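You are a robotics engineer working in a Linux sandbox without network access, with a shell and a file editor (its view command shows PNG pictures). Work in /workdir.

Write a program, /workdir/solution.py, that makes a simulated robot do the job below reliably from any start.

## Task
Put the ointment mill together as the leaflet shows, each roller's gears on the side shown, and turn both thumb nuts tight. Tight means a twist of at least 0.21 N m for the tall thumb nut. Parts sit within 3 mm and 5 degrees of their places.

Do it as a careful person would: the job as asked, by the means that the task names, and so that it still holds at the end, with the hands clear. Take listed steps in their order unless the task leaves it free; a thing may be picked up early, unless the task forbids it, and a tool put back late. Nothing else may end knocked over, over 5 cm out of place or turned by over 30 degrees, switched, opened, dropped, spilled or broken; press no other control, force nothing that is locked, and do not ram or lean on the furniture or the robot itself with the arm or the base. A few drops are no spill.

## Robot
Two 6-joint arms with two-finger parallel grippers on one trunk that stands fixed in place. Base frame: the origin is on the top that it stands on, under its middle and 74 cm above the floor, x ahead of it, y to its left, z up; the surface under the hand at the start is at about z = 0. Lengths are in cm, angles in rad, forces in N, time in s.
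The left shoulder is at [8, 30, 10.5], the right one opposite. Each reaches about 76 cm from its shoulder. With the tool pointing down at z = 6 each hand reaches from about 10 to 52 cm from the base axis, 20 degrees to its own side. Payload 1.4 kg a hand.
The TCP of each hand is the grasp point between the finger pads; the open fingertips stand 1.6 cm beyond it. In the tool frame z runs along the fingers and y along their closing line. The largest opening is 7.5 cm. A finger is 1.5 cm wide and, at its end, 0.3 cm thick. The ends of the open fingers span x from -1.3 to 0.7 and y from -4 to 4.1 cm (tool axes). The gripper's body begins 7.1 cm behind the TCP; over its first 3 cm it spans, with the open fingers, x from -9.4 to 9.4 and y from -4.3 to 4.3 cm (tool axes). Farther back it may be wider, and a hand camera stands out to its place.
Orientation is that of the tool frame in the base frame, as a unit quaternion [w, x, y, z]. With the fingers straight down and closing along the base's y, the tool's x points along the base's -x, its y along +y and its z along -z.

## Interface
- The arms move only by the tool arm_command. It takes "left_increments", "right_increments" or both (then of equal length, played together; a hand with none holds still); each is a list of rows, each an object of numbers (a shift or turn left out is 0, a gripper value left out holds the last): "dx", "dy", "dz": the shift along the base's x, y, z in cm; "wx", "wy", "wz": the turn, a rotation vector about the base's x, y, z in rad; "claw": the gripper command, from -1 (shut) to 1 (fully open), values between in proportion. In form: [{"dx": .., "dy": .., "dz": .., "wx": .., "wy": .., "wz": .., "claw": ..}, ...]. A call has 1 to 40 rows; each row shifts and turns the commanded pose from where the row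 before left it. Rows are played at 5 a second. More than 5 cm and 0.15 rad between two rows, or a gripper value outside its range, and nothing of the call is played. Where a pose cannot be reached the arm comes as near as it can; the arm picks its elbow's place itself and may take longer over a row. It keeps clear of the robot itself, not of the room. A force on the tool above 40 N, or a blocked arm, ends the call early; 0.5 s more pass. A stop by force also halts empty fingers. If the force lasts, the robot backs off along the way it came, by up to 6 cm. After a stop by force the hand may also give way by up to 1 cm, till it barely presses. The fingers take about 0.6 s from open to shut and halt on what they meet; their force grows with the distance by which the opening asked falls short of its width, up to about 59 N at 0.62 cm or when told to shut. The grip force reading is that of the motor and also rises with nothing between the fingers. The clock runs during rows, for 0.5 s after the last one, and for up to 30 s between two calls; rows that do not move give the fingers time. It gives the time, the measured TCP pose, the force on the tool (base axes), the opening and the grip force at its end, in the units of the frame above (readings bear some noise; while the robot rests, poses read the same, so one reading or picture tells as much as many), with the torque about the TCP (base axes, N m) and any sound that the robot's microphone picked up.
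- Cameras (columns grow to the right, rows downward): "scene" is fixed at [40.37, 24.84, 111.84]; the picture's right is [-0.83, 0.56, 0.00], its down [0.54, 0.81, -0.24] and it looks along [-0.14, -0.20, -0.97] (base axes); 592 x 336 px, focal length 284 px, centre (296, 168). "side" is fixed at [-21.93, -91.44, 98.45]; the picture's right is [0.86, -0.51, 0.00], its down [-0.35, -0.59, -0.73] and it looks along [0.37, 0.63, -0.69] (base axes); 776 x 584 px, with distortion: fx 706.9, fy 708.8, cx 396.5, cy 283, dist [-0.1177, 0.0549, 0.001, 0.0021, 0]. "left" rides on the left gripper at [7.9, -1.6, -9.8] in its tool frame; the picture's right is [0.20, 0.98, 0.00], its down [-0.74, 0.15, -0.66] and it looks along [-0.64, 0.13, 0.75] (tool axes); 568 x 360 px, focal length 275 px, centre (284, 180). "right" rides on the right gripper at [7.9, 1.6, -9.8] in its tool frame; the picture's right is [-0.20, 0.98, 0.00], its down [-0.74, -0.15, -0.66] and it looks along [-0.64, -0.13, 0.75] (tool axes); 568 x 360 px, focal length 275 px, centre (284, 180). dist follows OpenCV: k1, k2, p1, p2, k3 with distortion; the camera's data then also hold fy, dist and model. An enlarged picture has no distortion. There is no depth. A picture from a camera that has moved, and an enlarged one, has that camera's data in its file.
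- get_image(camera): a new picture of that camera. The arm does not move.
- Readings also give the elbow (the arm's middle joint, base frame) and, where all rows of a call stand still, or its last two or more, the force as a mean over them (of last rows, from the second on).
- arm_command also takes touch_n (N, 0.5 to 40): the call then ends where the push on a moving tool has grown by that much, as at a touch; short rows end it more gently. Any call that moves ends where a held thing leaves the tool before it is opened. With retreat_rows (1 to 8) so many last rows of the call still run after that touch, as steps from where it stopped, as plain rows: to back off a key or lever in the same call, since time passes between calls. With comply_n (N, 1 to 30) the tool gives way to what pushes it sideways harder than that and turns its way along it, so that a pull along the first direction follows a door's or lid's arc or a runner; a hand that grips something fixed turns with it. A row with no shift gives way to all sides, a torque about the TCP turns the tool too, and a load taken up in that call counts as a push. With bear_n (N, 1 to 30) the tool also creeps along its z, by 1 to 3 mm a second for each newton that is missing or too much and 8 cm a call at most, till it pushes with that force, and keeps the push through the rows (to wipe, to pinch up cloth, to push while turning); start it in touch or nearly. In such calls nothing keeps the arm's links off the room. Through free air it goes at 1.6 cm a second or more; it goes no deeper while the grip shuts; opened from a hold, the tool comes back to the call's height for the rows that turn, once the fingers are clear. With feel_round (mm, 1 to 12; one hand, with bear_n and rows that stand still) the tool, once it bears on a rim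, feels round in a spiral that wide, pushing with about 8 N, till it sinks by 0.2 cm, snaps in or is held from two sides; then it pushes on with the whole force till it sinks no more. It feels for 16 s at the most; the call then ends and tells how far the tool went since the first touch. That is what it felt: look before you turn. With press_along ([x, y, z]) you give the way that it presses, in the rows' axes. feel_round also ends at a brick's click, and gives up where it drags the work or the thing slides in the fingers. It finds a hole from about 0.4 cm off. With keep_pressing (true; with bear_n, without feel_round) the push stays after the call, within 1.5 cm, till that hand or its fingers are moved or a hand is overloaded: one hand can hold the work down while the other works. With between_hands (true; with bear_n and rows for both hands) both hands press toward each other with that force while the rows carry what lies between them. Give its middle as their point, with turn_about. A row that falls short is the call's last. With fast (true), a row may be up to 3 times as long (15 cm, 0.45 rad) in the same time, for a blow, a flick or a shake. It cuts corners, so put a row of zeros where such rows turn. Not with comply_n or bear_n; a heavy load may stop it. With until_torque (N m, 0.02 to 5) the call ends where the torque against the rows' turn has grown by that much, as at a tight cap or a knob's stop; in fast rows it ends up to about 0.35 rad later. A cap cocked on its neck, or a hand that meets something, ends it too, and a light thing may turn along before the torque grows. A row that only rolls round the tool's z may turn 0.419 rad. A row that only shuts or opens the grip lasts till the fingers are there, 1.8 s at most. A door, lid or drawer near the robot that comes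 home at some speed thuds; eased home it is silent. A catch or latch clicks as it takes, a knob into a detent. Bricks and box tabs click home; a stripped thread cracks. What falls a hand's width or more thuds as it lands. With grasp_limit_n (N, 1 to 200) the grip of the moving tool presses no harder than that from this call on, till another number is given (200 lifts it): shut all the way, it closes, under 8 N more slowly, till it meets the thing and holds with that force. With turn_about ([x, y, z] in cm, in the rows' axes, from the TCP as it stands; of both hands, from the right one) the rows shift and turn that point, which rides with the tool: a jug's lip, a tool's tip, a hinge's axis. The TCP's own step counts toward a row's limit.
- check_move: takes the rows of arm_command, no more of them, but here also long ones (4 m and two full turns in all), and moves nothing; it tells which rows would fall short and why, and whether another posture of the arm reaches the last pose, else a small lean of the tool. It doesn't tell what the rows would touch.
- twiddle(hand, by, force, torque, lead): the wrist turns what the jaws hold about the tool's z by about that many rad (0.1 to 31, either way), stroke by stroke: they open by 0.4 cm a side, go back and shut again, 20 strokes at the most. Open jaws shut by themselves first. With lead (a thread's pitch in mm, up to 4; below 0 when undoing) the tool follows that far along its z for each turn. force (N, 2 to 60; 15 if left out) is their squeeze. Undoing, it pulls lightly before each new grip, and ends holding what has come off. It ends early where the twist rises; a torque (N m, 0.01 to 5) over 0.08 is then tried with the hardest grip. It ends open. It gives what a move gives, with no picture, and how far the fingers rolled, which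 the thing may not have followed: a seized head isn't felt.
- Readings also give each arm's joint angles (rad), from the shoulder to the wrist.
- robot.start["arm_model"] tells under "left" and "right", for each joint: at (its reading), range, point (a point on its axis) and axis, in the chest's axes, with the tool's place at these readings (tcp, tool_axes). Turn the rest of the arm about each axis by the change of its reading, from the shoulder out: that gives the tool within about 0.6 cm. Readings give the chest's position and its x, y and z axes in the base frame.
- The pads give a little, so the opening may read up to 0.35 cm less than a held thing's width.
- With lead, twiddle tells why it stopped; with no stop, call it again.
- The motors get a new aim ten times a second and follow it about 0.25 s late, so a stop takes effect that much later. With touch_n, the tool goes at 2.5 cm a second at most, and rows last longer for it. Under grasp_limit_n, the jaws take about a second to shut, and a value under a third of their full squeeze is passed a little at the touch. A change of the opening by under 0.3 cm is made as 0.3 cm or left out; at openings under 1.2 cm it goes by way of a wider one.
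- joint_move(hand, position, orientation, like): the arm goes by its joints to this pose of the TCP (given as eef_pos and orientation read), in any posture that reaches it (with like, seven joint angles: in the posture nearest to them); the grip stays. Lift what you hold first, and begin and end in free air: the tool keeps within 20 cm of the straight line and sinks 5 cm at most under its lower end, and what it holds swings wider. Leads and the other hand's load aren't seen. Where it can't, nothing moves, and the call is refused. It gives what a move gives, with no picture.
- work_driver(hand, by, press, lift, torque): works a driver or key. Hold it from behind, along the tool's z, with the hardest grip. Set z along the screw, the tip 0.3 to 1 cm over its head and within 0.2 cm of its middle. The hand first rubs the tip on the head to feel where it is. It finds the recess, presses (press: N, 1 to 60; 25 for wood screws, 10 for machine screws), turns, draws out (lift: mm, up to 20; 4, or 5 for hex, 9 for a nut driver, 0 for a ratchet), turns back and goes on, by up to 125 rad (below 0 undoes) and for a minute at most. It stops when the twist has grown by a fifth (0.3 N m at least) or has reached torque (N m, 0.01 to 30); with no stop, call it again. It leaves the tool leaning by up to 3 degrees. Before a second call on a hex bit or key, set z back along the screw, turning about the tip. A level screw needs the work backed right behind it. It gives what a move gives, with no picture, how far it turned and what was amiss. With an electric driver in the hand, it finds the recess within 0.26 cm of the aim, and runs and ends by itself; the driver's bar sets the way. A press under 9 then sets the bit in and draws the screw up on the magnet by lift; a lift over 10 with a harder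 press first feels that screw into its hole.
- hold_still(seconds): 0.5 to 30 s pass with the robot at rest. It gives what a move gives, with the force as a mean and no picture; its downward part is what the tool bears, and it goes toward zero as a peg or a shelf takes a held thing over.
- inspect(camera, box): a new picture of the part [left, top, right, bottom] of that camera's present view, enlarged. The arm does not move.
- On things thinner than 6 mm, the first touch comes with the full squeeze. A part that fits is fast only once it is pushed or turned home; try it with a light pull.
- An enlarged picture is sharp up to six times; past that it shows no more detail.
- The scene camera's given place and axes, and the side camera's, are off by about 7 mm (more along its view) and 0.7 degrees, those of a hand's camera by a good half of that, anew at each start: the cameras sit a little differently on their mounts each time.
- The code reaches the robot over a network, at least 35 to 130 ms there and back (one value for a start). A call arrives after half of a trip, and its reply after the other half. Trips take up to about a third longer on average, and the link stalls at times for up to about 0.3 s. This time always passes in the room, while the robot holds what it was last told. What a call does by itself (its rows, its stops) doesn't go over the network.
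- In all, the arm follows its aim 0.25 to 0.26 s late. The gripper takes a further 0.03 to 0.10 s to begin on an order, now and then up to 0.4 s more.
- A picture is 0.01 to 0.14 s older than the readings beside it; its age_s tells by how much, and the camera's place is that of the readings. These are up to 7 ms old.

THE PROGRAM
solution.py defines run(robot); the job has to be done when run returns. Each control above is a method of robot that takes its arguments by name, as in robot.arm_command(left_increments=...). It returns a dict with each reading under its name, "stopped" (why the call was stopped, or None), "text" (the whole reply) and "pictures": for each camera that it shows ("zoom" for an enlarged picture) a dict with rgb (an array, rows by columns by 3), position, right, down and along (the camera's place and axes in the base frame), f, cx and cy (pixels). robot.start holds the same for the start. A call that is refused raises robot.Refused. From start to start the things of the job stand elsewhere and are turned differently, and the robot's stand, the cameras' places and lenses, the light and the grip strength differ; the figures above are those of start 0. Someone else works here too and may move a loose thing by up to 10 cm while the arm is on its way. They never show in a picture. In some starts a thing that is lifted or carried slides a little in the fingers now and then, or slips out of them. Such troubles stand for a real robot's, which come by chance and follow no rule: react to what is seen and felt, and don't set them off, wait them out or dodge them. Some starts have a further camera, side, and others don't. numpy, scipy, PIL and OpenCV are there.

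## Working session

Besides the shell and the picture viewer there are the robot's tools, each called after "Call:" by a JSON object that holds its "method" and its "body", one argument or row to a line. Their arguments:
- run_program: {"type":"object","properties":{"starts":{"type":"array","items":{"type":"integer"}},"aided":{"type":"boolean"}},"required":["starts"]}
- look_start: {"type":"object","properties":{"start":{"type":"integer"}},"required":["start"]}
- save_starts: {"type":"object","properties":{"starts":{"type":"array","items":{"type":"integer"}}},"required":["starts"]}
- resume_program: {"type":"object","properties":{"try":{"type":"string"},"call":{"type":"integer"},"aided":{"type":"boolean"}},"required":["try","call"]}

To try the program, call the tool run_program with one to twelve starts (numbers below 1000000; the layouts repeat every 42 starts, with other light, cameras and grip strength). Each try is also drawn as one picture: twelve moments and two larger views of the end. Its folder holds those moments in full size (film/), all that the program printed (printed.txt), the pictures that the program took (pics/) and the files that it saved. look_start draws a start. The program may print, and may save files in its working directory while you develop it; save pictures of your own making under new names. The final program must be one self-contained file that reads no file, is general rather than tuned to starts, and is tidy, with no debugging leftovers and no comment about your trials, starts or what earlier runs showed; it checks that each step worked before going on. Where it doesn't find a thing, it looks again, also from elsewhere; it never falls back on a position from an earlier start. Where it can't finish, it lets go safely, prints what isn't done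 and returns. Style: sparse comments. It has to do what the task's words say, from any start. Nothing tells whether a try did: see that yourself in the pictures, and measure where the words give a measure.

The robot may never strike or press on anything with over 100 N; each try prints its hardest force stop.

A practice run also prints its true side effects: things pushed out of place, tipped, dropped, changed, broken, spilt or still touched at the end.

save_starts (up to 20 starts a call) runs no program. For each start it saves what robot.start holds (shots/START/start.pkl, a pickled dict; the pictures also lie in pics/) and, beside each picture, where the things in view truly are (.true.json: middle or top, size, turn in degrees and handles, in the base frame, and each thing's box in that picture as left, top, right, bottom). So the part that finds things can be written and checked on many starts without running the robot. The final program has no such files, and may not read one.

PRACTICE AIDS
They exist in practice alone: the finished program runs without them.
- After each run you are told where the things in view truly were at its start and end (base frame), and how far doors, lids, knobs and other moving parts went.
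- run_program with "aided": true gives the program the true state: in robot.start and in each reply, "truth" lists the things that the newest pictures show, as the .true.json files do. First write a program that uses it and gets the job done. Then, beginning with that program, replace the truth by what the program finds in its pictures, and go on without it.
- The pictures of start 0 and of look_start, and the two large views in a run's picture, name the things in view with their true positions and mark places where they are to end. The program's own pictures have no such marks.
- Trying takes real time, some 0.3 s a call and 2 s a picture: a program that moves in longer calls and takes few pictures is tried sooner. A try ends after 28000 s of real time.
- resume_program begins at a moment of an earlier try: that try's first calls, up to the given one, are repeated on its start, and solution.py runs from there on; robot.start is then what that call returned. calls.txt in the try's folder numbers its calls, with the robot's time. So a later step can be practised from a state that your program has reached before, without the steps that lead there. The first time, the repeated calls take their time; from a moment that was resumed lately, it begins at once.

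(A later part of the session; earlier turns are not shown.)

```bash
cd /workdir && ls && wc -l src/*.py dev/*.py && cat src/a_base.py src/b_geom.py src/c_parts.py
```

```text
__pycache__
dev
lg
mk.sh
pics
runs
shots
solution.py
src
start0
    92 src/a_base.py
   119 src/b_geom.py
   142 src/c_parts.py
   226 src/d_view.py
   197 src/e_arm.py
   281 src/f_bench.py
   202 src/g_job.py
    62 dev/ba.py
     8 dev/ds.py
    34 dev/e1.py
    30 dev/e2.py
    38 dev/e3.py
    57 dev/e4.py
    62 dev/e5.py
    34 dev/e6.py
    22 dev/e7.py
    30 dev/e8.py
     7 dev/ed.py
    74 dev/eng.py
    10 dev/g1.py
     8 dev/g2.py
   140 dev/harness.py
    17 dev/he.py
     6 dev/he2.py
    17 dev/he3.py
    25 dev/he4.py
    19 dev/k0.py
    67 dev/kin0.py
    12 dev/lay.py
    22 dev/lib.py
    10 dev/m1.py
     8 dev/m2.py
    15 dev/mont.py
   105 dev/old_geom.py
    62 dev/pf.py
    32 dev/pf2.py
    16 dev/pf3.py
    15 dev/t1.py
    25 dev/t2.py
    24 dev/t3.py
    48 dev/t4.py
    30 dev/t5.py
    13 dev/t6.py
    21 dev/t7.py
    16 dev/t8.py
     7 dev/v1.py
     8 dev/v2.py
     9 dev/v3.py
     6 dev/x1.py
    14 dev/x2.py
  2544 total
"""Assembles the ointment mill: pan, three rollers, two bars, hopper, two thumb nuts, chute."""
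import collections
import functools
import itertools

import cv2
import numpy as np
from scipy.optimize import least_squares
from scipy.spatial import ConvexHull
from scipy.spatial.transform import Rotation

cv2.setNumThreads(1)
PI = np.pi
EX, EY, EZ = np.eye(3)
BOTH = (1, -1)
norm = np.linalg.norm
rng = np.random.default_rng(0)


class Trouble(Exception):
    """A step did not work."""


# ---------------------------------------------------------------- poses (4 x 4, or stacks of them)

def turn(axis, angle):
    i, j = (axis + 1) % 3, (axis + 2) % 3
    T = np.zeros(np.shape(angle) + (4, 4))
    T[..., axis, axis] = T[..., 3, 3] = 1
    T[..., i, i] = T[..., j, j] = np.cos(angle)
    T[..., j, i] = np.sin(angle)
    T[..., i, j] = -T[..., j, i]
    return T


def rx(angle):
    return turn(0, angle)


def ry(angle):
    return turn(1, angle)


def rz(angle):
    return turn(2, angle)


def shift(x=0.0, y=0.0, z=0.0):
    T = np.zeros(np.broadcast(x, y, z).shape + (4, 4)) + np.eye(4)
    T[..., 0, 3], T[..., 1, 3], T[..., 2, 3] = x, y, z
    return T


def pose(R, p=(0, 0, 0)):
    T = shift(*p)
    T[:3, :3] = R
    return T


def inv(T):
    return np.linalg.inv(T)


def apply(T, P):
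    P = np.asarray(P, float)
    return P @ T[..., :3, :3].swapaxes(-1, -2) + (T[..., :3, 3] if P.ndim == 1 else T[..., None, :3, 3])


def unit(v):
    v = np.asarray(v, float)
    return v / np.maximum(norm(v, axis=-1, keepdims=True), 1e-12)


def rotvec(T):
    return Rotation.from_matrix(T[..., :3, :3]).as_rotvec()


def nudge(d):
    """The pose given by a shift d[:3] and a rotation vector d[3:]."""
    return pose(cv2.Rodrigues(np.array(d[3:], float))[0], d[:3])


def gap(A, B):
    """The nudge, in the axes of A, that leads from A to B."""
    D = inv(A) @ B
    return np.concatenate([D[..., :3, 3], rotvec(D)], -1)


def about(point, T):
    return shift(*point) @ T @ shift(*-np.asarray(point))


# ---------------------------------------------------------------- solid models

class Solid:
    """The convex hull of some points. The edges of a smooth one show only on its outline."""

    def __init__(self, corners, bevel=0.03, smooth=False):
        self.corners = np.array(corners, float)
        hull = ConvexHull(self.corners)
        self.planes = np.unique(hull.equations.round(6), axis=0)
        self.edges = []
        for i, others in enumerate(hull.neighbors):
            for j in others[others > i]:
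                n1, n2 = hull.equations[[i, j], :3]
                if n1 @ n2 < 0.9999:
                    crease = n1 @ n2 < 0.8 and not smooth
                    self.edges.append((*self.corners[np.intersect1d(*hull.simplices[[i, j]])], n1, n2, bevel, crease))


def prism(polygon, axis, lo, hi, **options):
    """A polygon drawn out along an axis; its coordinates are the two axes that follow."""
    return Solid([np.roll((w, u, v), axis) for u, v in polygon for w in (lo, hi)], **options)


def box(x, y, z, **options):
    return Solid(list(itertools.product(x, y, z)), **options)


def circle(centre, radius, n):
    a = np.arange(n) * 2 * PI / n
    return np.c_[np.cos(a), np.sin(a)] * radius * (1 + 2.5 / n ** 2) + centre


def drum(centre, radius, axis, lo, hi, **options):
    return prism(circle(centre, radius, 12 if radius < 0.8 else 28), axis, lo, hi, **options)


def rim(centre, radius, z):
    """The edges round the mouth of an upright hole."""
    ring = np.c_[circle(centre, radius, 14), np.full(14, z)]
    return [(a, b, EZ, EZ, 0.0, True) for a, b in zip(ring, np.roll(ring, -1, 0))]


class Model:
    """A union of solids, with points strewn along its edges."""

    def __init__(self, solids, extra=(), step=0.3):
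        self.solids = solids
        planes = np.vstack([s.planes for s in solids]).astype(np.float32)
        self.normals, self.offsets = planes[:, :3].T.copy(), planes[:, 3]
        self.first = np.cumsum([0] + [len(s.planes) for s in solids[:-1]])
        self.corners = np.vstack([s.corners for s in solids])
        self.lo, self.hi = self.corners.min(0), self.corners.max(0)
        self.middle, self.radius = (self.lo + self.hi) / 2, norm(self.hi - self.lo) / 2
        rows = []
        for a, b, n1, n2, *style in [edge for s in solids for edge in s.edges] + list(extra):
            length = norm(b - a)
            n = max(1, round(length / step / max(1.0, (length / 3) ** 0.5)))
            rows += [np.r_[a + (b - a) * (i + 0.5) / n, (b - a) / length, n1, n2, style] for i in range(n)]
        rows = np.array(rows)
        p, n1, n2 = rows[:, :3], rows[:, 6:9], rows[:, 9:12]
        dot = (n1 * n2).sum(1, keepdims=True)
        (under1, over1), (under2, over2) = ([self.depth(p + 0.04 * unit(a - dot * b) + lift * b) > 0
                                             for lift in (-0.004, 0.004)] for a, b in ((n1, n2), (n2, n1)))
        drawn_on = dot[:, 0] > 0.9999
        keep = drawn_on | ~((under1 & ~over1) | (under2 & ~over2) | (under1 & under2))
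        self.p, self.t, self.n1, self.n2, self.bevel, crease = np.split(rows[keep], (3, 6, 9, 12, 13), axis=1)
        self.crease = crease[:, 0] > 0

    def depth(self, P):
        """How far points lie inside; outside it is below 0 by at most the distance."""
        return -np.maximum.reduceat(np.float32(P) @ self.normals + self.offsets, self.first, axis=1).min(1)

    def distance(self, P, reach):
        """How far points are from it; beyond the reach, from its bounding box."""
        d = norm(np.maximum(np.maximum(self.lo - P, P - self.hi), 0), axis=1)
        near = np.flatnonzero(d < reach)
        for i in np.array_split(near, 1 + len(near) // 4000):
            d[i] = np.maximum(np.where(d[i] > 0, d[i], -np.inf), -self.depth(P[i]))
        return d

    def skin(self):
        grid = np.stack(np.meshgrid(*(np.arange(a + 0.1, b, 1.5) for a, b in zip(self.lo, self.hi))), -1).reshape(-1, 3)
        P = np.vstack([self.corners, self.p, grid[abs(self.depth(grid) - 0.5) < 0.5]])
        return P[np.unique((P / 0.7).round(), axis=0, return_index=True)[1]]

    def surface(self):
        faces = np.vstack([s.corners[ConvexHull(s.corners).simplices] for s in self.solids])
        areas = norm(np.cross(faces[:, 1] - faces[:, 0], faces[:, 2] - faces[:, 0]), axis=1)
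        return (rng.choice(faces, 800, p=areas / areas.sum()) * rng.dirichlet((1, 1, 1), 800)[..., None]).sum(1)

    def hides(self, eye, P, grow=0.0):
        """Which of the points it covers, seen from the eye."""
        length = norm(eye - P, axis=1, keepdims=True)
        ray = (eye - P) / length
        hidden = np.zeros(len(P), bool)
        near = np.flatnonzero(norm(np.cross(ray, self.middle - P), axis=1) < self.radius + grow)
        rate = np.float32(ray[near]) @ self.normals
        rate[rate == 0] = 1e-9
        t = (np.float32(grow - 0.004) - self.offsets - np.float32(P[near]) @ self.normals) / rate
        enter = np.maximum.reduceat(np.where(rate < 0, t, -np.inf), self.first, axis=1)
        leave = np.minimum.reduceat(np.where(rate > 0, t, np.inf), self.first, axis=1)
        hidden[near] = (np.maximum(enter, 0.12) < np.minimum(leave, length[near])).any(1)
        return hidden

    def outline(self, eye, every=1):
        """Points and directions of the edges that show from the eye."""
        view = eye - self.p
        f1, f2 = (view * self.n1).sum(1) > 0, (view * self.n2).sum(1) > 0
        i = np.flatnonzero((f1 != f2) | (f1 & self.crease))[::every]
        i = i[~self.hides(eye, self.p[i])]
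        n1, n2, t = self.n1[i], self.n2[i], self.t[i]
        across = unit(np.cross(t, view[i]))
        sign = np.where((across * (n1 + n2)).sum(1, keepdims=True) < 0, -1, 1)
        out = np.where((f1 != f2)[i, None], across * sign, unit(n1 + n2))
        return self.p[i] + self.bevel[i] * (out - (n1 + n2) / (1 + (n1 * n2).sum(1, keepdims=True))), t * sign


# ---------------------------------------------------------------- the parts (cm; x, y as in the assembled mill)

SLOTS = (6.7, 2.5, -1.7)
STUD_X, STUD_Y, STUD_TOP = 4.6, 6.25, 14.3
FLOOR, WALL_TOP, AXLE = 3.0, 11.5, 8.5
TIP = 1.5


def slotted(lo, hi, slots):
    """The spans that the slots leave standing."""
    ends = sorted([lo, hi] + [slot + 0.55 * s for slot in slots for s in BOTH])
    return zip(ends[::2], ends[1::2])


def pin(centre, foot, top, taper, tip):
    return Solid([(*p, z) for radius, z in ((0.28, foot), (0.28, top - taper), (tip, top)) for p in circle(centre, radius, 12)], smooth=True)


def frame_model():
    solids = [box((-10.1, 10.1), (-8.48, 8.48), (0.5, FLOOR), bevel=0.3),
              box((-4.29, -4.04), (-5.45, 5.45), (FLOOR, 3.13)), box((8.6, 9.1), (-5.55, 5.55), (FLOOR, 4.15))]
    for s in BOTH:
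        y, low, top = (5.55 * s, 6.95 * s), AXLE - 0.5, WALL_TOP
        solids += [pin((-7.35, 6.41 * s), FLOOR, 4.52, 0.3, 0.1), pin((STUD_X, STUD_Y * s), top, STUD_TOP + 0.03, 0.13, 0.19),
                   box((-4.1, 9.1), y, (FLOOR, low))]
        solids += [prism([(low, a), (low, b), (top - 0.3, b), (top, b - 0.3), (top, a + 0.3), (top - 0.3, a)],
                         1, *y, bevel=0.06) for a, b in slotted(-4.1, 9.1, SLOTS)]
    return Model(solids)


def rack_model():
    solids = [box((-7, 7), (-12.42, 12.42), (0, 0.3), bevel=0.1)]
    for s in BOTH:
        x = (5.86 * s, 6.66 * s)
        solids += [box(x, (-12.42, 7.28), (0.3, 3.4))]
        solids += [box(x, y, (3.4, 4.48)) for y in slotted(-12.42, 7.28, [T[1, 3] for T in CRADLES])]
    return Model(solids)


def roller_model(*discs):
    end = max(8.28, *(x for _, x, _ in discs))
    return Model([drum((0, 0), 2.08, 0, -5.22, 5.22, bevel=0.25), drum((0, 0), 0.48, 0, -8.28, end)]
                 + [drum((0, 0), radius, 0, a, b, bevel=0.1) for radius, a, b in discs])


def pan_model():
    def ring(inset):
        return [(x * 5.45 + (0.65 - inset) * np.cos(a), y * 4.66 + (0.65 - inset) * np.sin(a))
                for k, (x, y) in enumerate(((1, 1), (-1, 1), (-1, -1), (1, -1))) for a in (k + np.arange(3) / 2) * PI / 2]
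    outer, inner = ring(0), ring(0.25)
    return Model([prism([outer[i - 1], outer[i], inner[i], inner[i - 1]], 2, 0.05, 1.8, bevel=0.13, smooth=True) for i in range(12)]
                 + [prism(ring(0.15), 2, 0.12, 0.3, smooth=True)])


def bar_model():
    legs = [box((x - 0.49, x + 0.49), (-0.69, 0.69), (0, 2.41), bevel=0.06) for x in (-4.2, 0, 4.2)]
    return Model([box((-6.2, 6.2), (-0.71, 0.71), (2.41, 3.6), bevel=0.06)] + legs, rim((2.1, 0), 0.377, 3.6))


def hopper_model():
    solids, holes = [], []
    for s in BOTH:
        solids += [box((1.85 * s, 2.19 * s), (-4.79, 4.79), (0, 3.7)), box((-1.85, 1.85), (4.45 * s, 4.79 * s), (0, 3.7)),
                   box((-1.2, 1.2), (4.79 * s, 7.4 * s), (2.0, 2.4))]
        holes += rim((0, STUD_Y * s), 0.397, 2.4)
    return Model(solids, holes)


def nut_model():
    return Model([drum((0, 0), 0.734, 2, 0, 1.58), drum((0, 0), 1.38, 2, 1.58, 2.89, bevel=0.08)], rim((0, 0), 0.33, 2.89))


def chute_model():
    solids, holes = [prism([(1.63, -2.64), (5.26, 2.92), (5.1, 3.02), (1.47, -2.54)], 1, -4.6, 4.6)], []
    for s in BOTH:
        solids += [prism([(0, -2.8), (0, 2.2), (6.3, 2.2), (6.56, 1.94), (6.56, -0.11), (3.57, -2.8)], 1, 4.6 * s, 5.2 * s,
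                         bevel=0.08), box((-1.4, 0.6), (5.2 * s, 7.4 * s), (0, 0.75), bevel=0.06)]
        holes += rim((-0.4, 6.4 * s), 0.375, 0.75)
    return Model(solids, holes)


def fingers(opening, pieces=4):
    sections = ((1.46, -0.53, 0, 0.27), (-1.19, -2.86, 0.02, 0.75), (-3.7, -5.1, 0.3, 1.78), (-5.6, -9.4, 0.3, 2.5),
                (-7.1, -9.4, 0, 1.5))
    return [Solid([(x, s * (opening / 2 + y), z) for z, back, *faces in sections[i:i + 2] for x in (back, 0.58) for y in faces])
            for s in BOTH for i in range(pieces)]


@functools.lru_cache(None)
def hand_model(side, opening):
    """The whole hand, and the part of it that its own camera sees."""
    seen = fingers(opening) + [box((-9.6, 0.7), (-4.3, 4.3), (-9.6, -7.1))]
    rod = [(x, y + a, z + b) for x, y, z in ((-1.5, 0, -12.3), (8, -1.7 * side, -11)) for a, b in circle((0, 0), 0.5, 4)]
    return Model(seen + [prism(circle((-4.4, 0), 3, 8), 2, -17, -9.6), Solid(rod),
                         box((7.4, 9.7), (-0.5 * side, -2.9 * side), (-11.7, -9.3))]), Model(seen)


def grips_at(points, across, pitches, bite):
    """Tool poses that close along `across`'s y, with the finger ends `bite` past each point, both ways round."""
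    return [shift(*point) @ across @ rz(way) @ ry(PI + pitch) @ shift(z=bite - TIP)
            for point in points for way in HALVES for pitch in np.radians(pitches)]


class Kind:
    """A sort of thing: its shape and colour, its symmetries, how it may lie and how it may be held."""

    def __init__(self, name, model, colour, turns=None, rests=(), grips=(), width=0.0, slack=2.0, weight=0.3, plain=0):
        self.name, self.model, self.colour, self.width, self.slack, self.weight = name, model, colour, width, slack, weight
        self.painted = Model(model.solids[plain:]) if plain else model
        self.turns = np.eye(4)[None] if turns is None else turns
        self.rests = [np.eye(4)] + [shift(z=-apply(T, model.corners)[:, 2].min()) @ T for T in rests]
        self.grips = np.array(grips)


def roller(colour, *discs):
    return Kind(colour + " roller", roller_model(*discs), colour, rx(ALL_ROUND), width=4.15, slack=1.7, weight=4.0, plain=2,
                grips=grips_at([(0, 0, 0)], rz(0), range(-50, 11, 10), 0.6))


HALVES, ALL_ROUND, PITCHES = np.array([0, PI]), np.arange(48) * PI / 24, range(-50, 21, 10)
CRADLES = [shift(0, y, 3.9) for y in (-9.95, -2.45, 5.05)]
FRAME = Kind("frame", frame_model(), "blue")
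LEAFLET = Kind("leaflet", Model([prism([(0, -9.65), (0, 9.65), (26.5, 4.6)], 1, -21, 21)]), "pale")
RACK = Kind("rack", rack_model(), "pale")
FULL_RACK = Kind("rack", Model(RACK.model.solids + [drum(T[1:3, 3], 2.08, 0, -5.22, 5.22, bevel=0.25) for T in CRADLES]), "pale")
RED = roller("red", (2.62, -8.16, -7.24), (3.17, 8.87, 10.09))
YELLOW = roller("yellow", (1.63, -8.16, -7.24), (2.62, 7.24, 8.16))
GREEN = roller("green", (1.63, 7.24, 8.16))
ROLLERS = (RED, YELLOW, GREEN)
PAN = Kind("drip pan", pan_model(), "pale", rz(HALVES), width=0.33, slack=1.4, weight=1.1,
           grips=grips_at([(-6, y, 1.2) for y in (-2.6, -1.3, 0, 1.3, 2.6)], rz(PI / 2), PITCHES, 0.5)
           + grips_at([(0, 5.2, 1.2)], rz(0), PITCHES, 0.5))
BAR = Kind("bearing bar", bar_model(), "yellow", width=1.4, weight=2.0,
           grips=grips_at([(x, 0, 3.1) for x in (0, -4.2, 4.2)], rz(0), PITCHES, 0.35))
HOPPER = Kind("hopper", hopper_model(), "pale", rz(HALVES), width=4.4, grips=grips_at([(0, 0, 2.4)], rz(PI / 2), PITCHES, 1.0))
NUT = Kind("thumb nut", nut_model(), "black", rz(ALL_ROUND), width=2.75, slack=2.4,
           grips=grips_at([(0, 0, 2.35)], rz(0), PITCHES, 0.5)[:len(PITCHES)])
CHUTE = Kind("chute", chute_model(), "pale", width=0.6, slack=1.8,
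             grips=grips_at([(0.2, 4.9 * s, 5.3) for s in BOTH], rz(0), PITCHES, 0.6))
LOOSE = (*ROLLERS, PAN, CHUTE, HOPPER, BAR, BAR, NUT, NUT)
```

```bash
cd /workdir && cat src/e_arm.py src/f_bench.py
```

```text
# ---------------------------------------------------------------- arms

LOW = np.array([-2.4, -1.2, 0.5, -1.5, -1.3, -2.03])
HIGH = np.array([2.4, 1.9, 2.9, 1.5, 1.3, 2.03])
STANCES = np.array([(2.0, -0.2, 1.5, 1.4, 0, 0), (0.1, -0.65, 1.8, 1.4, 0, 0), (0.6, 0.55, 0.7, 1.4, 0, 0)])
WRIST_TO_TOOL = ry(PI) @ shift(4.4, 0, 16.63)
FRICTION = np.array([0.010, 0.015, 0.019, 0.023, 0.016, 0.016])
STIFFNESS = np.array([8000, 8000, 8000, 1000, 1000, 1000])
LEAST_STEP = np.array([0.003, 0.007, 0.010, 0.005, 0.006, 0.004])
STEP_SCATTER = np.array([0.002, 0.004, 0.006, 0.003, 0.002, 0.002])
FULL_OPENING = 7.5
LINKS = [Model([box((-3.5, 3.5), (-4.5, 4.5), (-3, 30))]), Model([box((-3.5, 28), (-4.5, 4.5), (-3, 9.5))]),
         Model([box((-4, 4), (-4, 4), (-10.5, 3.5))])]


class Arm:
    """One arm. Its true joint angles q are those read plus offsets that are found by looking."""

    def __init__(self, robot, name, side):
        self.robot, self.name, self.side = robot, name, side
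        self.correction = np.eye(4)
        self.offset = np.zeros(6)
        self.stiction = {way: FRICTION + 0.005 for way in BOTH}
        self.load = self.hold = None
        self.note(robot.start)
        self.aim = self.read
        self.mount = inv(self.tool) @ camera_pose(robot.start["pictures"][name])

    @property
    def base(self):
        return self.correction @ shift(6, 30 * self.side, 10.5)

    def links(self, q):
        q = np.asarray(q, float)
        shoulder = self.base @ rz(q[..., 0]) @ shift(2) @ ry(q[..., 1])
        elbow = shoulder @ shift(z=26.4) @ ry(q[..., 2] - PI / 2)
        forearm = elbow @ shift(24.5, 0, 6) @ ry(q[..., 3] - PI / 2)
        return shoulder, elbow, forearm, forearm @ shift(z=-7.4) @ rx(q[..., 4]) @ rz(q[..., 5]) @ WRIST_TO_TOOL

    def fk(self, q):
        return self.links(q)[3]

    def ik(self, T):
        W = inv(self.base) @ T @ inv(WRIST_TO_TOOL)
        swing = np.arctan2(W[..., 1, 3], W[..., 0, 3])
        W = rz(-swing) @ W
        pitch = np.arctan2(W[..., 0, 2], W[..., 2, 2])
        r, z = W[..., 0, 3] - 2 + 7.4 * np.sin(pitch), W[..., 2, 3] + 7.4 * np.cos(pitch)
        upper, fore = 26.4, np.hypot(24.5, 6)
        bend = np.arccos(np.clip((r * r + z * z - upper ** 2 - fore ** 2) / (2 * upper * fore), -1, 1))
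        lean = np.arctan2(r, z) - np.arctan2(fore * np.sin(bend), upper + fore * np.cos(bend))
        bend = bend + np.arctan2(6, 24.5)
        return np.stack([swing, lean, bend, pitch + PI - lean - bend, -np.arcsin(np.clip(W[..., 1, 2], -1, 1)),
                         np.arctan2(W[..., 1, 0], W[..., 1, 1])], -1)

    def reach(self, T):
        """Joint angles for tool poses, leaned outward about the finger ends as far as the joints need."""
        for _ in range(8):
            q = self.ik(T)
            excess = np.maximum((q - self.offset - HIGH)[..., 3], (LOW + self.offset - q)[..., 2]) + 0.01
            hinge = shift(*np.moveaxis(apply(T, (0, 0, TIP)), -1, 0)) @ rz(q[..., 0])
            T = hinge @ ry(-0.4 * np.clip(excess, 0, 0.3)) @ inv(hinge) @ T
        return q

    def reserve(self, q):
        """How far these angles are from the joints' ends."""
        return np.minimum(q - self.offset - LOW, HIGH + self.offset - q).min(-1)

    @property
    def q(self):
        return self.read + self.offset

    @property
    def tool(self):
        return self.fk(self.q)

    def sag(self, q):
        """What the motors' aim needs on top of these angles to bear the weight."""
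        own = np.array([0, -0.004, -0.003, 0, 0, 0])
        if not self.load:
            return own
        heights = apply(self.fk(q[..., None, :] + 1e-4 * np.eye(7, 6)) @ self.hold, self.load.model.middle)[..., 2]
        return own + self.load.kind.weight * (heights[..., :6] - heights[..., 6:]) / 1e-4 / STIFFNESS

    @property
    def hand(self):
        return hand_model(self.side, round(max(self.opening, 0) * 5) / 5)

    def body(self, q):
        return list(zip(LINKS + [self.hand[0]], self.links(q)))

    def stance(self, i=0):
        return STANCES[i] * (self.side, 1, 1, 1, 1, 1) + self.offset

    def note(self, reply):
        w, x, y, z = reply[self.name + "_orientation"]
        self.read = self.ik(self.correction @ pose(Rotation.from_quat([x, y, z, w]).as_matrix(), reply[self.name + "_eef_pos"]))
        self.opening = reply[self.name + "_gripper_width"]
        self.force, self.moment = (np.array(reply[self.name + key]) for key in ("_ft_force", "_moment"))

    def command(self, rows, **options):
        reply = self.robot.arm_command(**{self.name + "_increments": rows}, **options)
        self.note(reply)
        return reply["stopped"] or next((key for key in reply if "out of reach" in key), None)

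    def play(self, aims):
        """Drives the motors through these aims, a row for each where the step allows."""
        rows = []
        for aim in np.clip(aims, LOW - 0.025, HIGH + 0.025):
            for n in itertools.count(2):
                T = inv(self.correction) @ self.fk(np.linspace(self.aim, aim, n))
                moves, turns = np.diff(T[:, :3, 3], axis=0), rotvec(T[1:] @ inv(T[:-1]))
                if norm(moves, axis=1).max() < 4.9 and norm(turns, axis=1).max() < 0.147:
                    break
            rows += [dict(zip(("dx", "dy", "dz", "wx", "wy", "wz"), row)) for row in np.c_[moves, turns].tolist()]
            self.aim = aim
        for first in range(0, len(rows), 40):
            stopped = self.command(rows[first:first + 40])
            if stopped:
                self.aim = self.read
                raise Trouble(f"the {self.name} arm stopped: {stopped}")

    def jump(self, q):
        """Goes there by the robot's own joint move, after which the motors' aim is known exactly."""
        T = inv(self.correction) @ self.fk(q - self.offset)
        x, y, z, w = Rotation.from_matrix(T[:3, :3]).as_quat()
        self.note(self.robot.joint_move(hand=self.name, position=T[:3, 3].tolist(), orientation=[w, x, y, z]))
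        self.aim = q - self.offset

    def follow(self, path):
        """Follows joint angles, with each motor's aim leading by its friction."""
        path = np.vstack([self.q, path])
        lead = FRICTION * np.clip(np.diff(path, axis=0) / 0.001, -1, 1)
        path = path - self.offset + self.sag(path)
        self.play([path[0] + 0.7 * lead[0], *(path[1:] + lead), path[-1] + lead[-1], path[-1]])

    def line(self, goal, step=0.8):
        """Moves the tool straight to the goal."""
        d = gap(self.tool, goal)
        n = int(max(norm(d[:3]), 20 * norm(d[3:])) / step) + 1
        path = self.reach(np.array([self.tool @ nudge(d * (i + 1) / n) for i in range(n)]))
        if self.reserve(path).min() < -0.03:
            raise Trouble(f"the {self.name} arm does not reach there")
        self.follow(path)

    def pulse(self, step):
        """Makes the joints slip by a small step, and learns how hard each sticks."""
        before, way = self.read, np.sign(step)
        centre = before + self.sag(self.q) + step
        lead = way * np.where(way > 0, self.stiction[1], self.stiction[-1])
        self.play([centre + lead, centre + lead, centre])
        short = np.clip((step - self.read + before) * way, -0.008, 0.008)
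        for s in BOTH:
            self.stiction[s] = np.clip(self.stiction[s] + 0.6 * short * (way == s), 0.4 * FRICTION, 2 * FRICTION + 0.01)

    def trim(self, goal, points, tolerance, coast=False, tries=10):
        """Pulses joints till these points of the tool are within the tolerance, along the base's axes, of the goal.

        With coast, the goal lies lower and is to be reached later by the shoulder alone."""
        def miss(q):
            T = self.fk(q)
            off = (apply(T, points) - apply(goal, points)) / tolerance
            return np.c_[off.reshape(len(q), -1), gap(goal, T)[:, 3:] / 0.04]

        joints = (0, 3, 4, 5) if coast else range(6)
        for attempt in range(tries + 1):
            rows = miss(self.q + np.vstack([np.zeros(6), np.eye(6) * 1e-4]))
            off, J = rows[0], (rows[1:] - rows[0]).T / 1e-4
            if coast:
                heights = np.arange(len(points)) * 3 + 2
                off, J = (x - np.multiply.outer(J[:, 1], x[heights].sum(0) / J[heights, 1].sum()) for x in (off, J))
            if abs(off).max() < 1 + 0.5 * attempt / tries or attempt == tries:
                return attempt
            options = []
            for used in (list(c) for n in range(1, 7) for c in itertools.combinations(joints, n)):
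                step, d = np.zeros(6), np.linalg.lstsq(J[:, used], -off, rcond=None)[0]
                step[used] = np.sign(d) * np.clip(abs(d), LEAST_STEP[used], 0.06)
                options.append((norm(off + J @ step) ** 2 + norm(J[:, used] * STEP_SCATTER[used]) ** 2, step))
            self.pulse(min(options, key=lambda option: option[0])[1])

    def dip(self, depth):
        """Lowers the tool by the shoulder alone, while friction holds the other joints."""
        angle = depth / (norm(self.tool[:2, 3] - self.base[:2, 3]) - 2)
        lead = FRICTION[1] * np.sign(depth)
        angles = [*np.linspace(0, angle, 4) + lead, angle + lead, angle]
        self.play(self.read + self.sag(self.q) + np.outer(angles, np.eye(6)[1]))

    def claw(self, opening):
        self.command([{"claw": float(np.clip(2 * opening / FULL_OPENING - 1, -1, 1))}, {"dx": 0.0}])

    def holds(self, kind):
        return max(0.1, kind.width - 0.5) < self.opening < kind.width + 0.4

    def rest(self):
        self.note(self.robot.hold_still(seconds=0.5))


# ---------------------------------------------------------------- the bench: what is where, and ways round it

FIXTURES = Model([drum((0, 0), 6.5, 2, 0, 8), box((-12, 3.5), (-3.5, 3.5), (0, 60))]
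                 + [solid for s in BOTH for solid in (box((2, 10), (19.5 * s, 40.5 * s), (0, 1)), drum((6, 30 * s), 5.5, 2, 0, 13))])
WALL_X = 69.5


class Thing:
    def __init__(self, kind, T):
        self.kind, self.model, self.T = kind, kind.model, T
        self.fitted = False


class Bench:
    def __init__(self, robot):
        self.robot = robot
        self.arms = [Arm(robot, "left", 1), Arm(robot, "right", -1)]
        self.things, self.frame, self.plan = [], None, None
        self.scene_shift = np.eye(4)
        self.table_colours = {}

    def standing(self, *ignored):
        held = [arm.load for arm in self.arms]
        return [thing for thing in self.things if thing not in held and thing not in ignored]

    def clearance(self, arm, q, opening=None, ignored=None, coarse=False):
        """The least room round the arm, for each row of joint angles. The coarse check also takes in the load."""
        hand = arm.hand[0] if opening is None else hand_model(arm.side, round(opening, 1))[0]
        points = hand.skin[::3 if coarse else 1]
        spare = np.minimum(0.07 * norm(points[:, ::2] - (0, 1.6), axis=1), 0.7)
        if coarse and arm.load:
            load = apply(arm.hold, arm.load.model.skin[::2])
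            points, spare = np.vstack([points, load]), np.r_[spare, np.zeros(len(load))]
        frames = arm.links(q)
        P = np.concatenate([apply(frames[3], points)] + [apply(T, link.skin[::12]) for link, T in zip(LINKS[1:], frames[1:])], 1)
        spare = np.r_[spare, np.zeros(P.shape[1] - len(spare))]
        room = np.minimum(P[..., 2], WALL_X - P[..., 0])
        upper = LINKS[0].distance(apply(inv(frames[0]), P[:, :len(points)]).reshape(-1, 3), 0).reshape(len(P), -1)
        room[:, :len(points)] = np.minimum(room[:, :len(points)], upper)
        P, room = P.reshape(-1, 3), room.ravel()
        other = self.arms[arm is self.arms[0]]
        obstacles = [(t.model, t.T, 0) for t in self.standing(ignored)] + [(FIXTURES, np.eye(4), 0)]
        for model, T, berth in obstacles + [(*part, 4) for part in other.body(other.q if coarse else other.stance())]:
            corners = apply(T, model.corners)
            near = np.flatnonzero(P[:, 2] < corners[:, 2].max() + 3 + berth)
            near = near[((P[near] > corners.min(0) - 3 - berth) & (P[near] < corners.max(0) + 3 + berth)).all(1)]
            if len(near):
                room[near] = np.minimum(room[near], model.distance(apply(inv(T), P[near]), 3 + berth) - berth)
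        return np.minimum((room.reshape(len(q), -1) - spare).min(1), 2.3)

    def route(self, arm, goal):
        """Rows of joint angles that lead to the goal, clear of everything and well over the table."""
        ends = np.array([arm.q, goal])
        at_ends, tips = self.clearance(arm, ends, coarse=True), arm.fk(ends)[:, :3, 3]
        low = apply(arm.hold, arm.load.model.corners) if arm.load else np.array([(0, y, 1.6) for y in (-4, 4)])
        floors = apply(arm.fk(ends), low)[..., 2].min(1)

        def free(q):
            T = arm.fk(q)
            away = norm(T[:, None, :3, 3] - tips, axis=2)
            fine = (arm.reserve(q) > min(0, arm.reserve(ends).min()) - 0.01) & (T[:, 2, 3] < 48)
            fine &= apply(T, low)[..., 2].min(1) > np.minimum((floors - 0.3 + 0.5 * away).min(1), 8)
            if fine.any():
                fine[fine] = self.clearance(arm, q[fine], coarse=True) > np.minimum((at_ends - 0.25 + 0.2 * away[fine]).min(1), 2)
            return fine

        weights = np.array([40, 40, 35, 25, 20, 15])
        size = rng.uniform(0.1, 1, (500, 1, 1)) ** 1.5
        along = np.sort(rng.uniform(-0.25, 1.25, (500, 2, 1)).clip(0, 1), axis=1)
        detours = ends[0] + along * (goal - ends[0]) + size * rng.normal((0, -0.55, 0, 0, 0, 0), (0.12, 0.2, 0.3, 0.3, 0.2, 0.3), (500, 2, 6))
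        routes = [ends] + [np.vstack([ends[0], via, goal]) for via in detours]
        for corners in sorted(routes, key=lambda c: norm(np.diff(c, axis=0) * weights, axis=1).sum()):
            marks = np.r_[0, np.cumsum(norm(np.diff(corners, axis=0) * weights, axis=1))]
            stops = [0.0]
            while stops[-1] < marks[-1] or len(stops) < 2:
                stops.append(stops[-1] + min(3.2, 0.9 + 0.35 * min(stops[-1], marks[-1] - stops[-1])))
            path = np.array([np.interp(stops, marks, angles) for angles in corners.T]).T
            if free(corners).all() and free(path[1::4]).all() and free(path).all():
                return path[1:]
        raise Trouble(f"the {arm.name} arm finds no free way")

    def travel(self, arm, goal):
        other = self.arms[arm is self.arms[0]]
        self.stand(other)
        arm.follow(self.route(arm, goal))

    def stand(self, arm, stance=0):
        goal = arm.stance(stance)
        if abs(goal - arm.q).max() > 0.1:
            arm.correction = np.eye(4)
            arm.follow(self.route(arm, goal))
            arm.jump(goal)

    # ------------------------------------------------------------ looking from above

    def photograph(self, plan):
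        """Adds to the plan what the scene camera now sees of the table and the plan still lacks."""
        picture = self.robot.start["pictures"]["scene"]
        whole = View(picture["rgb"], self.scene_shift @ camera_pose(picture), picture["f"], (picture["cx"], picture["cy"]))
        plan = plan or Plan(whole.eye)
        bodies = [(FIXTURES, np.eye(4))] + [part for arm in self.arms for part in arm.body(arm.q)]
        wanted = ~plan.seen & ~grown(np.any([plan.silhouette(*part) for part in bodies], axis=0), 9)
        ground = plan.ground(np.argwhere(wanted[::8, ::8])[:, ::-1] * 8.0)
        uv = whole.project(ground[(ground[:, 0] > 5) & (ground[:, 0] < 73) & (abs(ground[:, 1]) < 75)])
        uv = uv[((uv > 1) & (uv < whole.size - 1)).all(1)]
        tile = whole.size / max(1.0, plan.f / whole.f)
        for centre in np.unique(uv // (tile - 2), axis=0) * (tile - 2) + tile / 2 - 1:
            corner = np.clip(centre - tile / 2, 0, whole.size - tile - 0.01)
            zoom = self.robot.inspect(camera="scene", box=np.r_[corner, corner + tile].clip(0).tolist())["pictures"]["zoom"]
            plan.paste(View(zoom["rgb"], whole.camera, zoom["f"], (zoom["cx"], zoom["cy"])), wanted)
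        middle = np.s_[100:500:4, 250:950:4]
        plan.table_colour = np.median(plan.rgb[middle][plan.seen[middle]], axis=0)
        return plan

    def identify(self, plan):
        """Finds all that stands on the table, and gives the kinds that are missing."""
        self.things = [t for t in self.things if t.fitted or t.kind in (FRAME, LEAFLET, RACK)]
        missing = [FRAME, LEAFLET, RACK, *LOOSE]
        for thing in self.things:
            missing.remove(thing.kind)

        def taken(margin):
            return grown(np.any([~plan.seen & False] + [plan.silhouette(t.model, t.T) for t in self.things], axis=0), margin)

        for kind in list(missing):
            covers = [(t.model, t.T, 0) for t in self.things]
            T = self.in_rack(plan, kind, covers) if kind in ROLLERS else None
            if T is None:
                T = plan.find(FULL_RACK if kind is RACK else kind, taken(3), covers, kind.rests)
            if T is not None:
                self.things.append(Thing(kind, T))
                missing.remove(kind)
        self.frame = next((t for t in self.things if t.kind is FRAME), None)
        strange = ~grown(plan.colours["bare"] | taken(8) | ~plan.seen | ~plan.table, 8)
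        for contour in cv2.findContours(np.uint8(strange), cv2.RETR_EXTERNAL, cv2.CHAIN_APPROX_SIMPLE)[0]:
            centre, size, angle = cv2.minAreaRect(np.float32(plan.ground(contour[:, 0])[:, :2]))
            x, y = np.array(size) / 2 + 1
            if max(x, y) < 12:
                lump = Model([box((-x, x), (-y, y), (0, min(14, 2.5 * min(x, y))))])
                self.things.append(Thing(Kind("other thing", lump, None), shift(*centre) @ rz(np.radians(angle))))
        return missing

    def in_rack(self, plan, kind, covers):
        places = [t.T @ cradle @ rz(way) for t in self.things if t.kind is RACK for cradle in CRADLES for way in HALVES]
        shares = [plan.painted(kind, T) for T in places]
        return places[np.argmax(shares)] if places and max(shares) > 0.45 else None

    def survey(self):
        plan = None
        for stance in range(len(STANCES)):
            for arm in self.arms:
                self.stand(arm, stance)
            self.plan = plan = self.photograph(plan)
            missing = self.identify(plan)
            if not missing:
                break
        return missing

    # ------------------------------------------------------------ looking from the hands

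    def look(self, arm):
        arm.rest()
        picture = self.robot.get_image(camera=arm.name)["pictures"][arm.name]
        view = View(picture["rgb"], arm.tool @ arm.mount, picture["f"], (picture["cx"], picture["cy"]))
        ground = view.ground(np.stack(np.meshgrid(*(np.arange(8.0, n, 16) for n in view.size)), -1).reshape(-1, 2))
        ground = ground[self.plan.shows(ground) & self.plan.at(self.plan.colours["bare"], self.plan.project(ground))]
        ground = ground[view.shows(ground, self.covers(arm))]
        if len(ground) > 15:
            self.table_colours[arm] = np.median(view.at(view.rgb, view.project(ground)), axis=0)
        view.table_colour = self.table_colours.get(arm, self.plan.table_colour)
        return view

    def covers(self, arm, *ignored):
        near = [t for t in self.standing(*ignored) if norm(t.T[:2, 3] - arm.tool[:2, 3]) < 30 and t.kind.colour]
        load = [(arm.load.model, arm.tool @ arm.hold, 0.15)] if arm.load and arm.load not in ignored else []
        return [(arm.hand[1], arm.tool, 0.2)] + load + [(t.model, t.T, 0.0) for t in near]

    def viewpoints(self, arm, target, near, far):
        """Joint angles at which the hand's camera has the target clear of the fingers."""
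        def some(lo, hi):
            return rng.uniform(lo, hi, 3000)

        camera = (shift(*target) @ rz(some(-PI, PI)) @ rx(PI + some(0, 0.8)) @ shift(z=-some(near, far))
                  @ rz(some(-PI, PI)) @ ry(some(-0.2, 0.2)) @ rx(-0.27))
        q = arm.ik(camera @ inv(arm.mount))
        q = q[(arm.reserve(q) > 0.08) & (abs(q[:, 4]) < 0.9) & (q[:, 3] > -0.3)][:120]
        return q[self.clearance(arm, q, coarse=True) > 2] if len(q) else q

    def calibrate(self):
        """Finds the joints' offsets, the cameras' seats and the frame's place from views of the frame."""
        start, middle = self.frame.T, shift(*FRAME.model.middle)
        mounts, sights, tips = [arm.mount for arm in self.arms], [], []
        spread = np.r_[1.5, 1.5, 0.015, 2 * ([0.02] * 3 + [0.05] * 3 + [0.3] * 3 + [0.006] * 3)]

        def misfit(x):
            self.frame.T = start @ shift(x[0], x[1]) @ rz(x[2])
            for arm, mount, own in zip(self.arms, mounts, x[3:].reshape(2, 12)):
                arm.offset, arm.mount = own[:6], mount @ nudge(own[6:])
            gaps = [gap(self.frame.T @ middle, arm.fk(read + arm.offset) @ arm.mount @ seen @ middle) for arm, read, seen in sights]
            gaps += [gap(np.eye(4), arm.mount @ seen) * ([3] * 3 + [0.2] * 3) for arm, seen in tips]
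            return np.r_[x / spread / 3, (np.array(gaps) / ([0.25] * 3 + [0.012] * 3)).ravel()]

        def solve():
            misfit(least_squares(misfit, np.zeros(27), x_scale=spread, loss="soft_l1").x)

        for arm in self.arms:
            self.stand(self.arms[arm is self.arms[0]])
            places = self.viewpoints(arm, apply(start, (0, 0, 5)), 20, 36)
            lowest = apply(arm.fk(places), arm.hand[0].corners)[..., 2].min(1)
            visited, brightest = [], 0
            for _ in range(11):
                novelty = norm((places[:, None] - visited) * (2, 2, 2, 1.5, 1.5, 0.6), axis=2).min(1) if visited else lowest
                best = np.argmax(novelty * (lowest > (18 if len(visited) > 1 else 20)))
                self.travel(arm, places[best])
                lowest[best] = 0
                view, covers = self.look(arm), self.covers(arm, self.frame)
                loose = 1.0 if len(visited) < 2 else 0.3
                guess = view.search(FRAME.model, self.frame.T @ rz(np.linspace(-0.12, 0.12, 5) * loose), 6 * loose, covers)[0]
                T, share, _ = view.fit(FRAME.model, guess, [2] * 3 + [0.08] * 3, covers, reaches=(14, 12, 10, 7, 5, 4, 3, 3))
                if share > 0.48:
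                    visited.append(arm.q)
                    sights.append((arm, arm.read, inv(view.camera) @ T))
                    solve()
                brightest = np.maximum(brightest, view.rgb)
                if len(visited) == 6:
                    break
            if len(visited) < 4:
                raise Trouble(f"the {arm.name} hand's camera does not make out the frame")
            view, ends = View(brightest, arm.mount, view.f, view.centre), Model(fingers(arm.opening, 2), step=0.08)
            T, share, _ = view.fit(ends, np.eye(4), [0.5] * 3 + [0.004] * 3, start=view.search(ends, [np.eye(4)], 0.8)[0])
            if share > 0.25:
                tips.append((arm, inv(arm.mount) @ T))
                solve()
        self.scene_shift = shift(*self.frame.T[:2, 3] - start[:2, 3])
        for thing in self.standing(self.frame):
            thing.T = self.scene_shift @ thing.T

    def locate(self, arm, thing, reach=3.0):
        """Measures where a thing stands, near where it was last seen. Tells whether it faces the way that was thought."""
        view, covers, model = self.look(arm), self.covers(arm, thing), thing.model
        middle, spread = apply(thing.T, model.middle), (reach, reach, 0.4, 0.012, 0.012, 0.2)

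        def seek(T):
            guesses = np.array(view.search(model, about(middle, rz(np.linspace(-0.06, 0.06, 7) * reach)) @ T, reach, covers)[:3])
            there = apply(guesses, model.middle)
            guesses = shift(*(view.ground(view.project(there), middle[2]) - there).T) @ guesses
            return view.best_fit(model, T, spread, covers, [T, *guesses], shift(*middle))

        found = as_thought = seek(thing.T)
        if thing.kind in (BAR, CHUTE) and reach > 1:
            other = seek(thing.T @ rz(PI)) if thing.kind is CHUTE else view.fit(model, found.T @ rz(PI), [1e-3] * 6, covers)
            if (other.share - 0.4) * (other.count + 4) > (found.share - 0.4) * (found.count + 4) + 1:
                found = other
        if found.share < 0.4 or (thing.kind.colour != "pale" and view.painted(thing.kind, found.T, covers) < 0.25):
            raise Trouble(f"the {thing.kind.name} is not where it was seen")
        thing.T = found.T
        return found is as_thought

    def inspect_load(self, arm, view):
        """Measures how the load sits in the fingers."""
        kind, covers, prior = arm.load.kind, self.covers(arm, arm.load), arm.tool @ arm.hold
        if not arm.holds(kind):
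            raise Trouble(f"the {kind.name} slipped from the fingers")
        pads = arm.tool @ shift(z=1)
        for slip in (1, 2.5):
            guesses = view.search(kind.model, pads @ ry(np.arange(-0.2 * slip, 0.21 * slip, 0.1)) @ inv(pads) @ prior, slip, covers)
            spread = (0.5 * slip, 0.1, 0.5 * slip, 0.03, 0.12 * slip, 0.03)
            found = view.best_fit(kind.model, prior, spread, covers, [prior, *guesses[:3]], pads)
            if found.share > 0.45 and found.count > 30:
                arm.hold = inv(arm.tool) @ found.T
                return True
            if len(view.edges(kind.model, prior, covers)[0]) < 60:
                break
        return False

    def anchor(self, arm, view):
        """Corrects the arm's place by where its camera sees the frame."""
        found = view.best_fit(FRAME.model, self.frame.T, [0.4] * 3 + [0.012] * 3, self.covers(arm, self.frame), [self.frame.T])
        if found.share > 0.45:
            correction = self.frame.T @ inv(found.T)
            arm.correction, view.camera = correction @ arm.correction, correction @ view.camera
```

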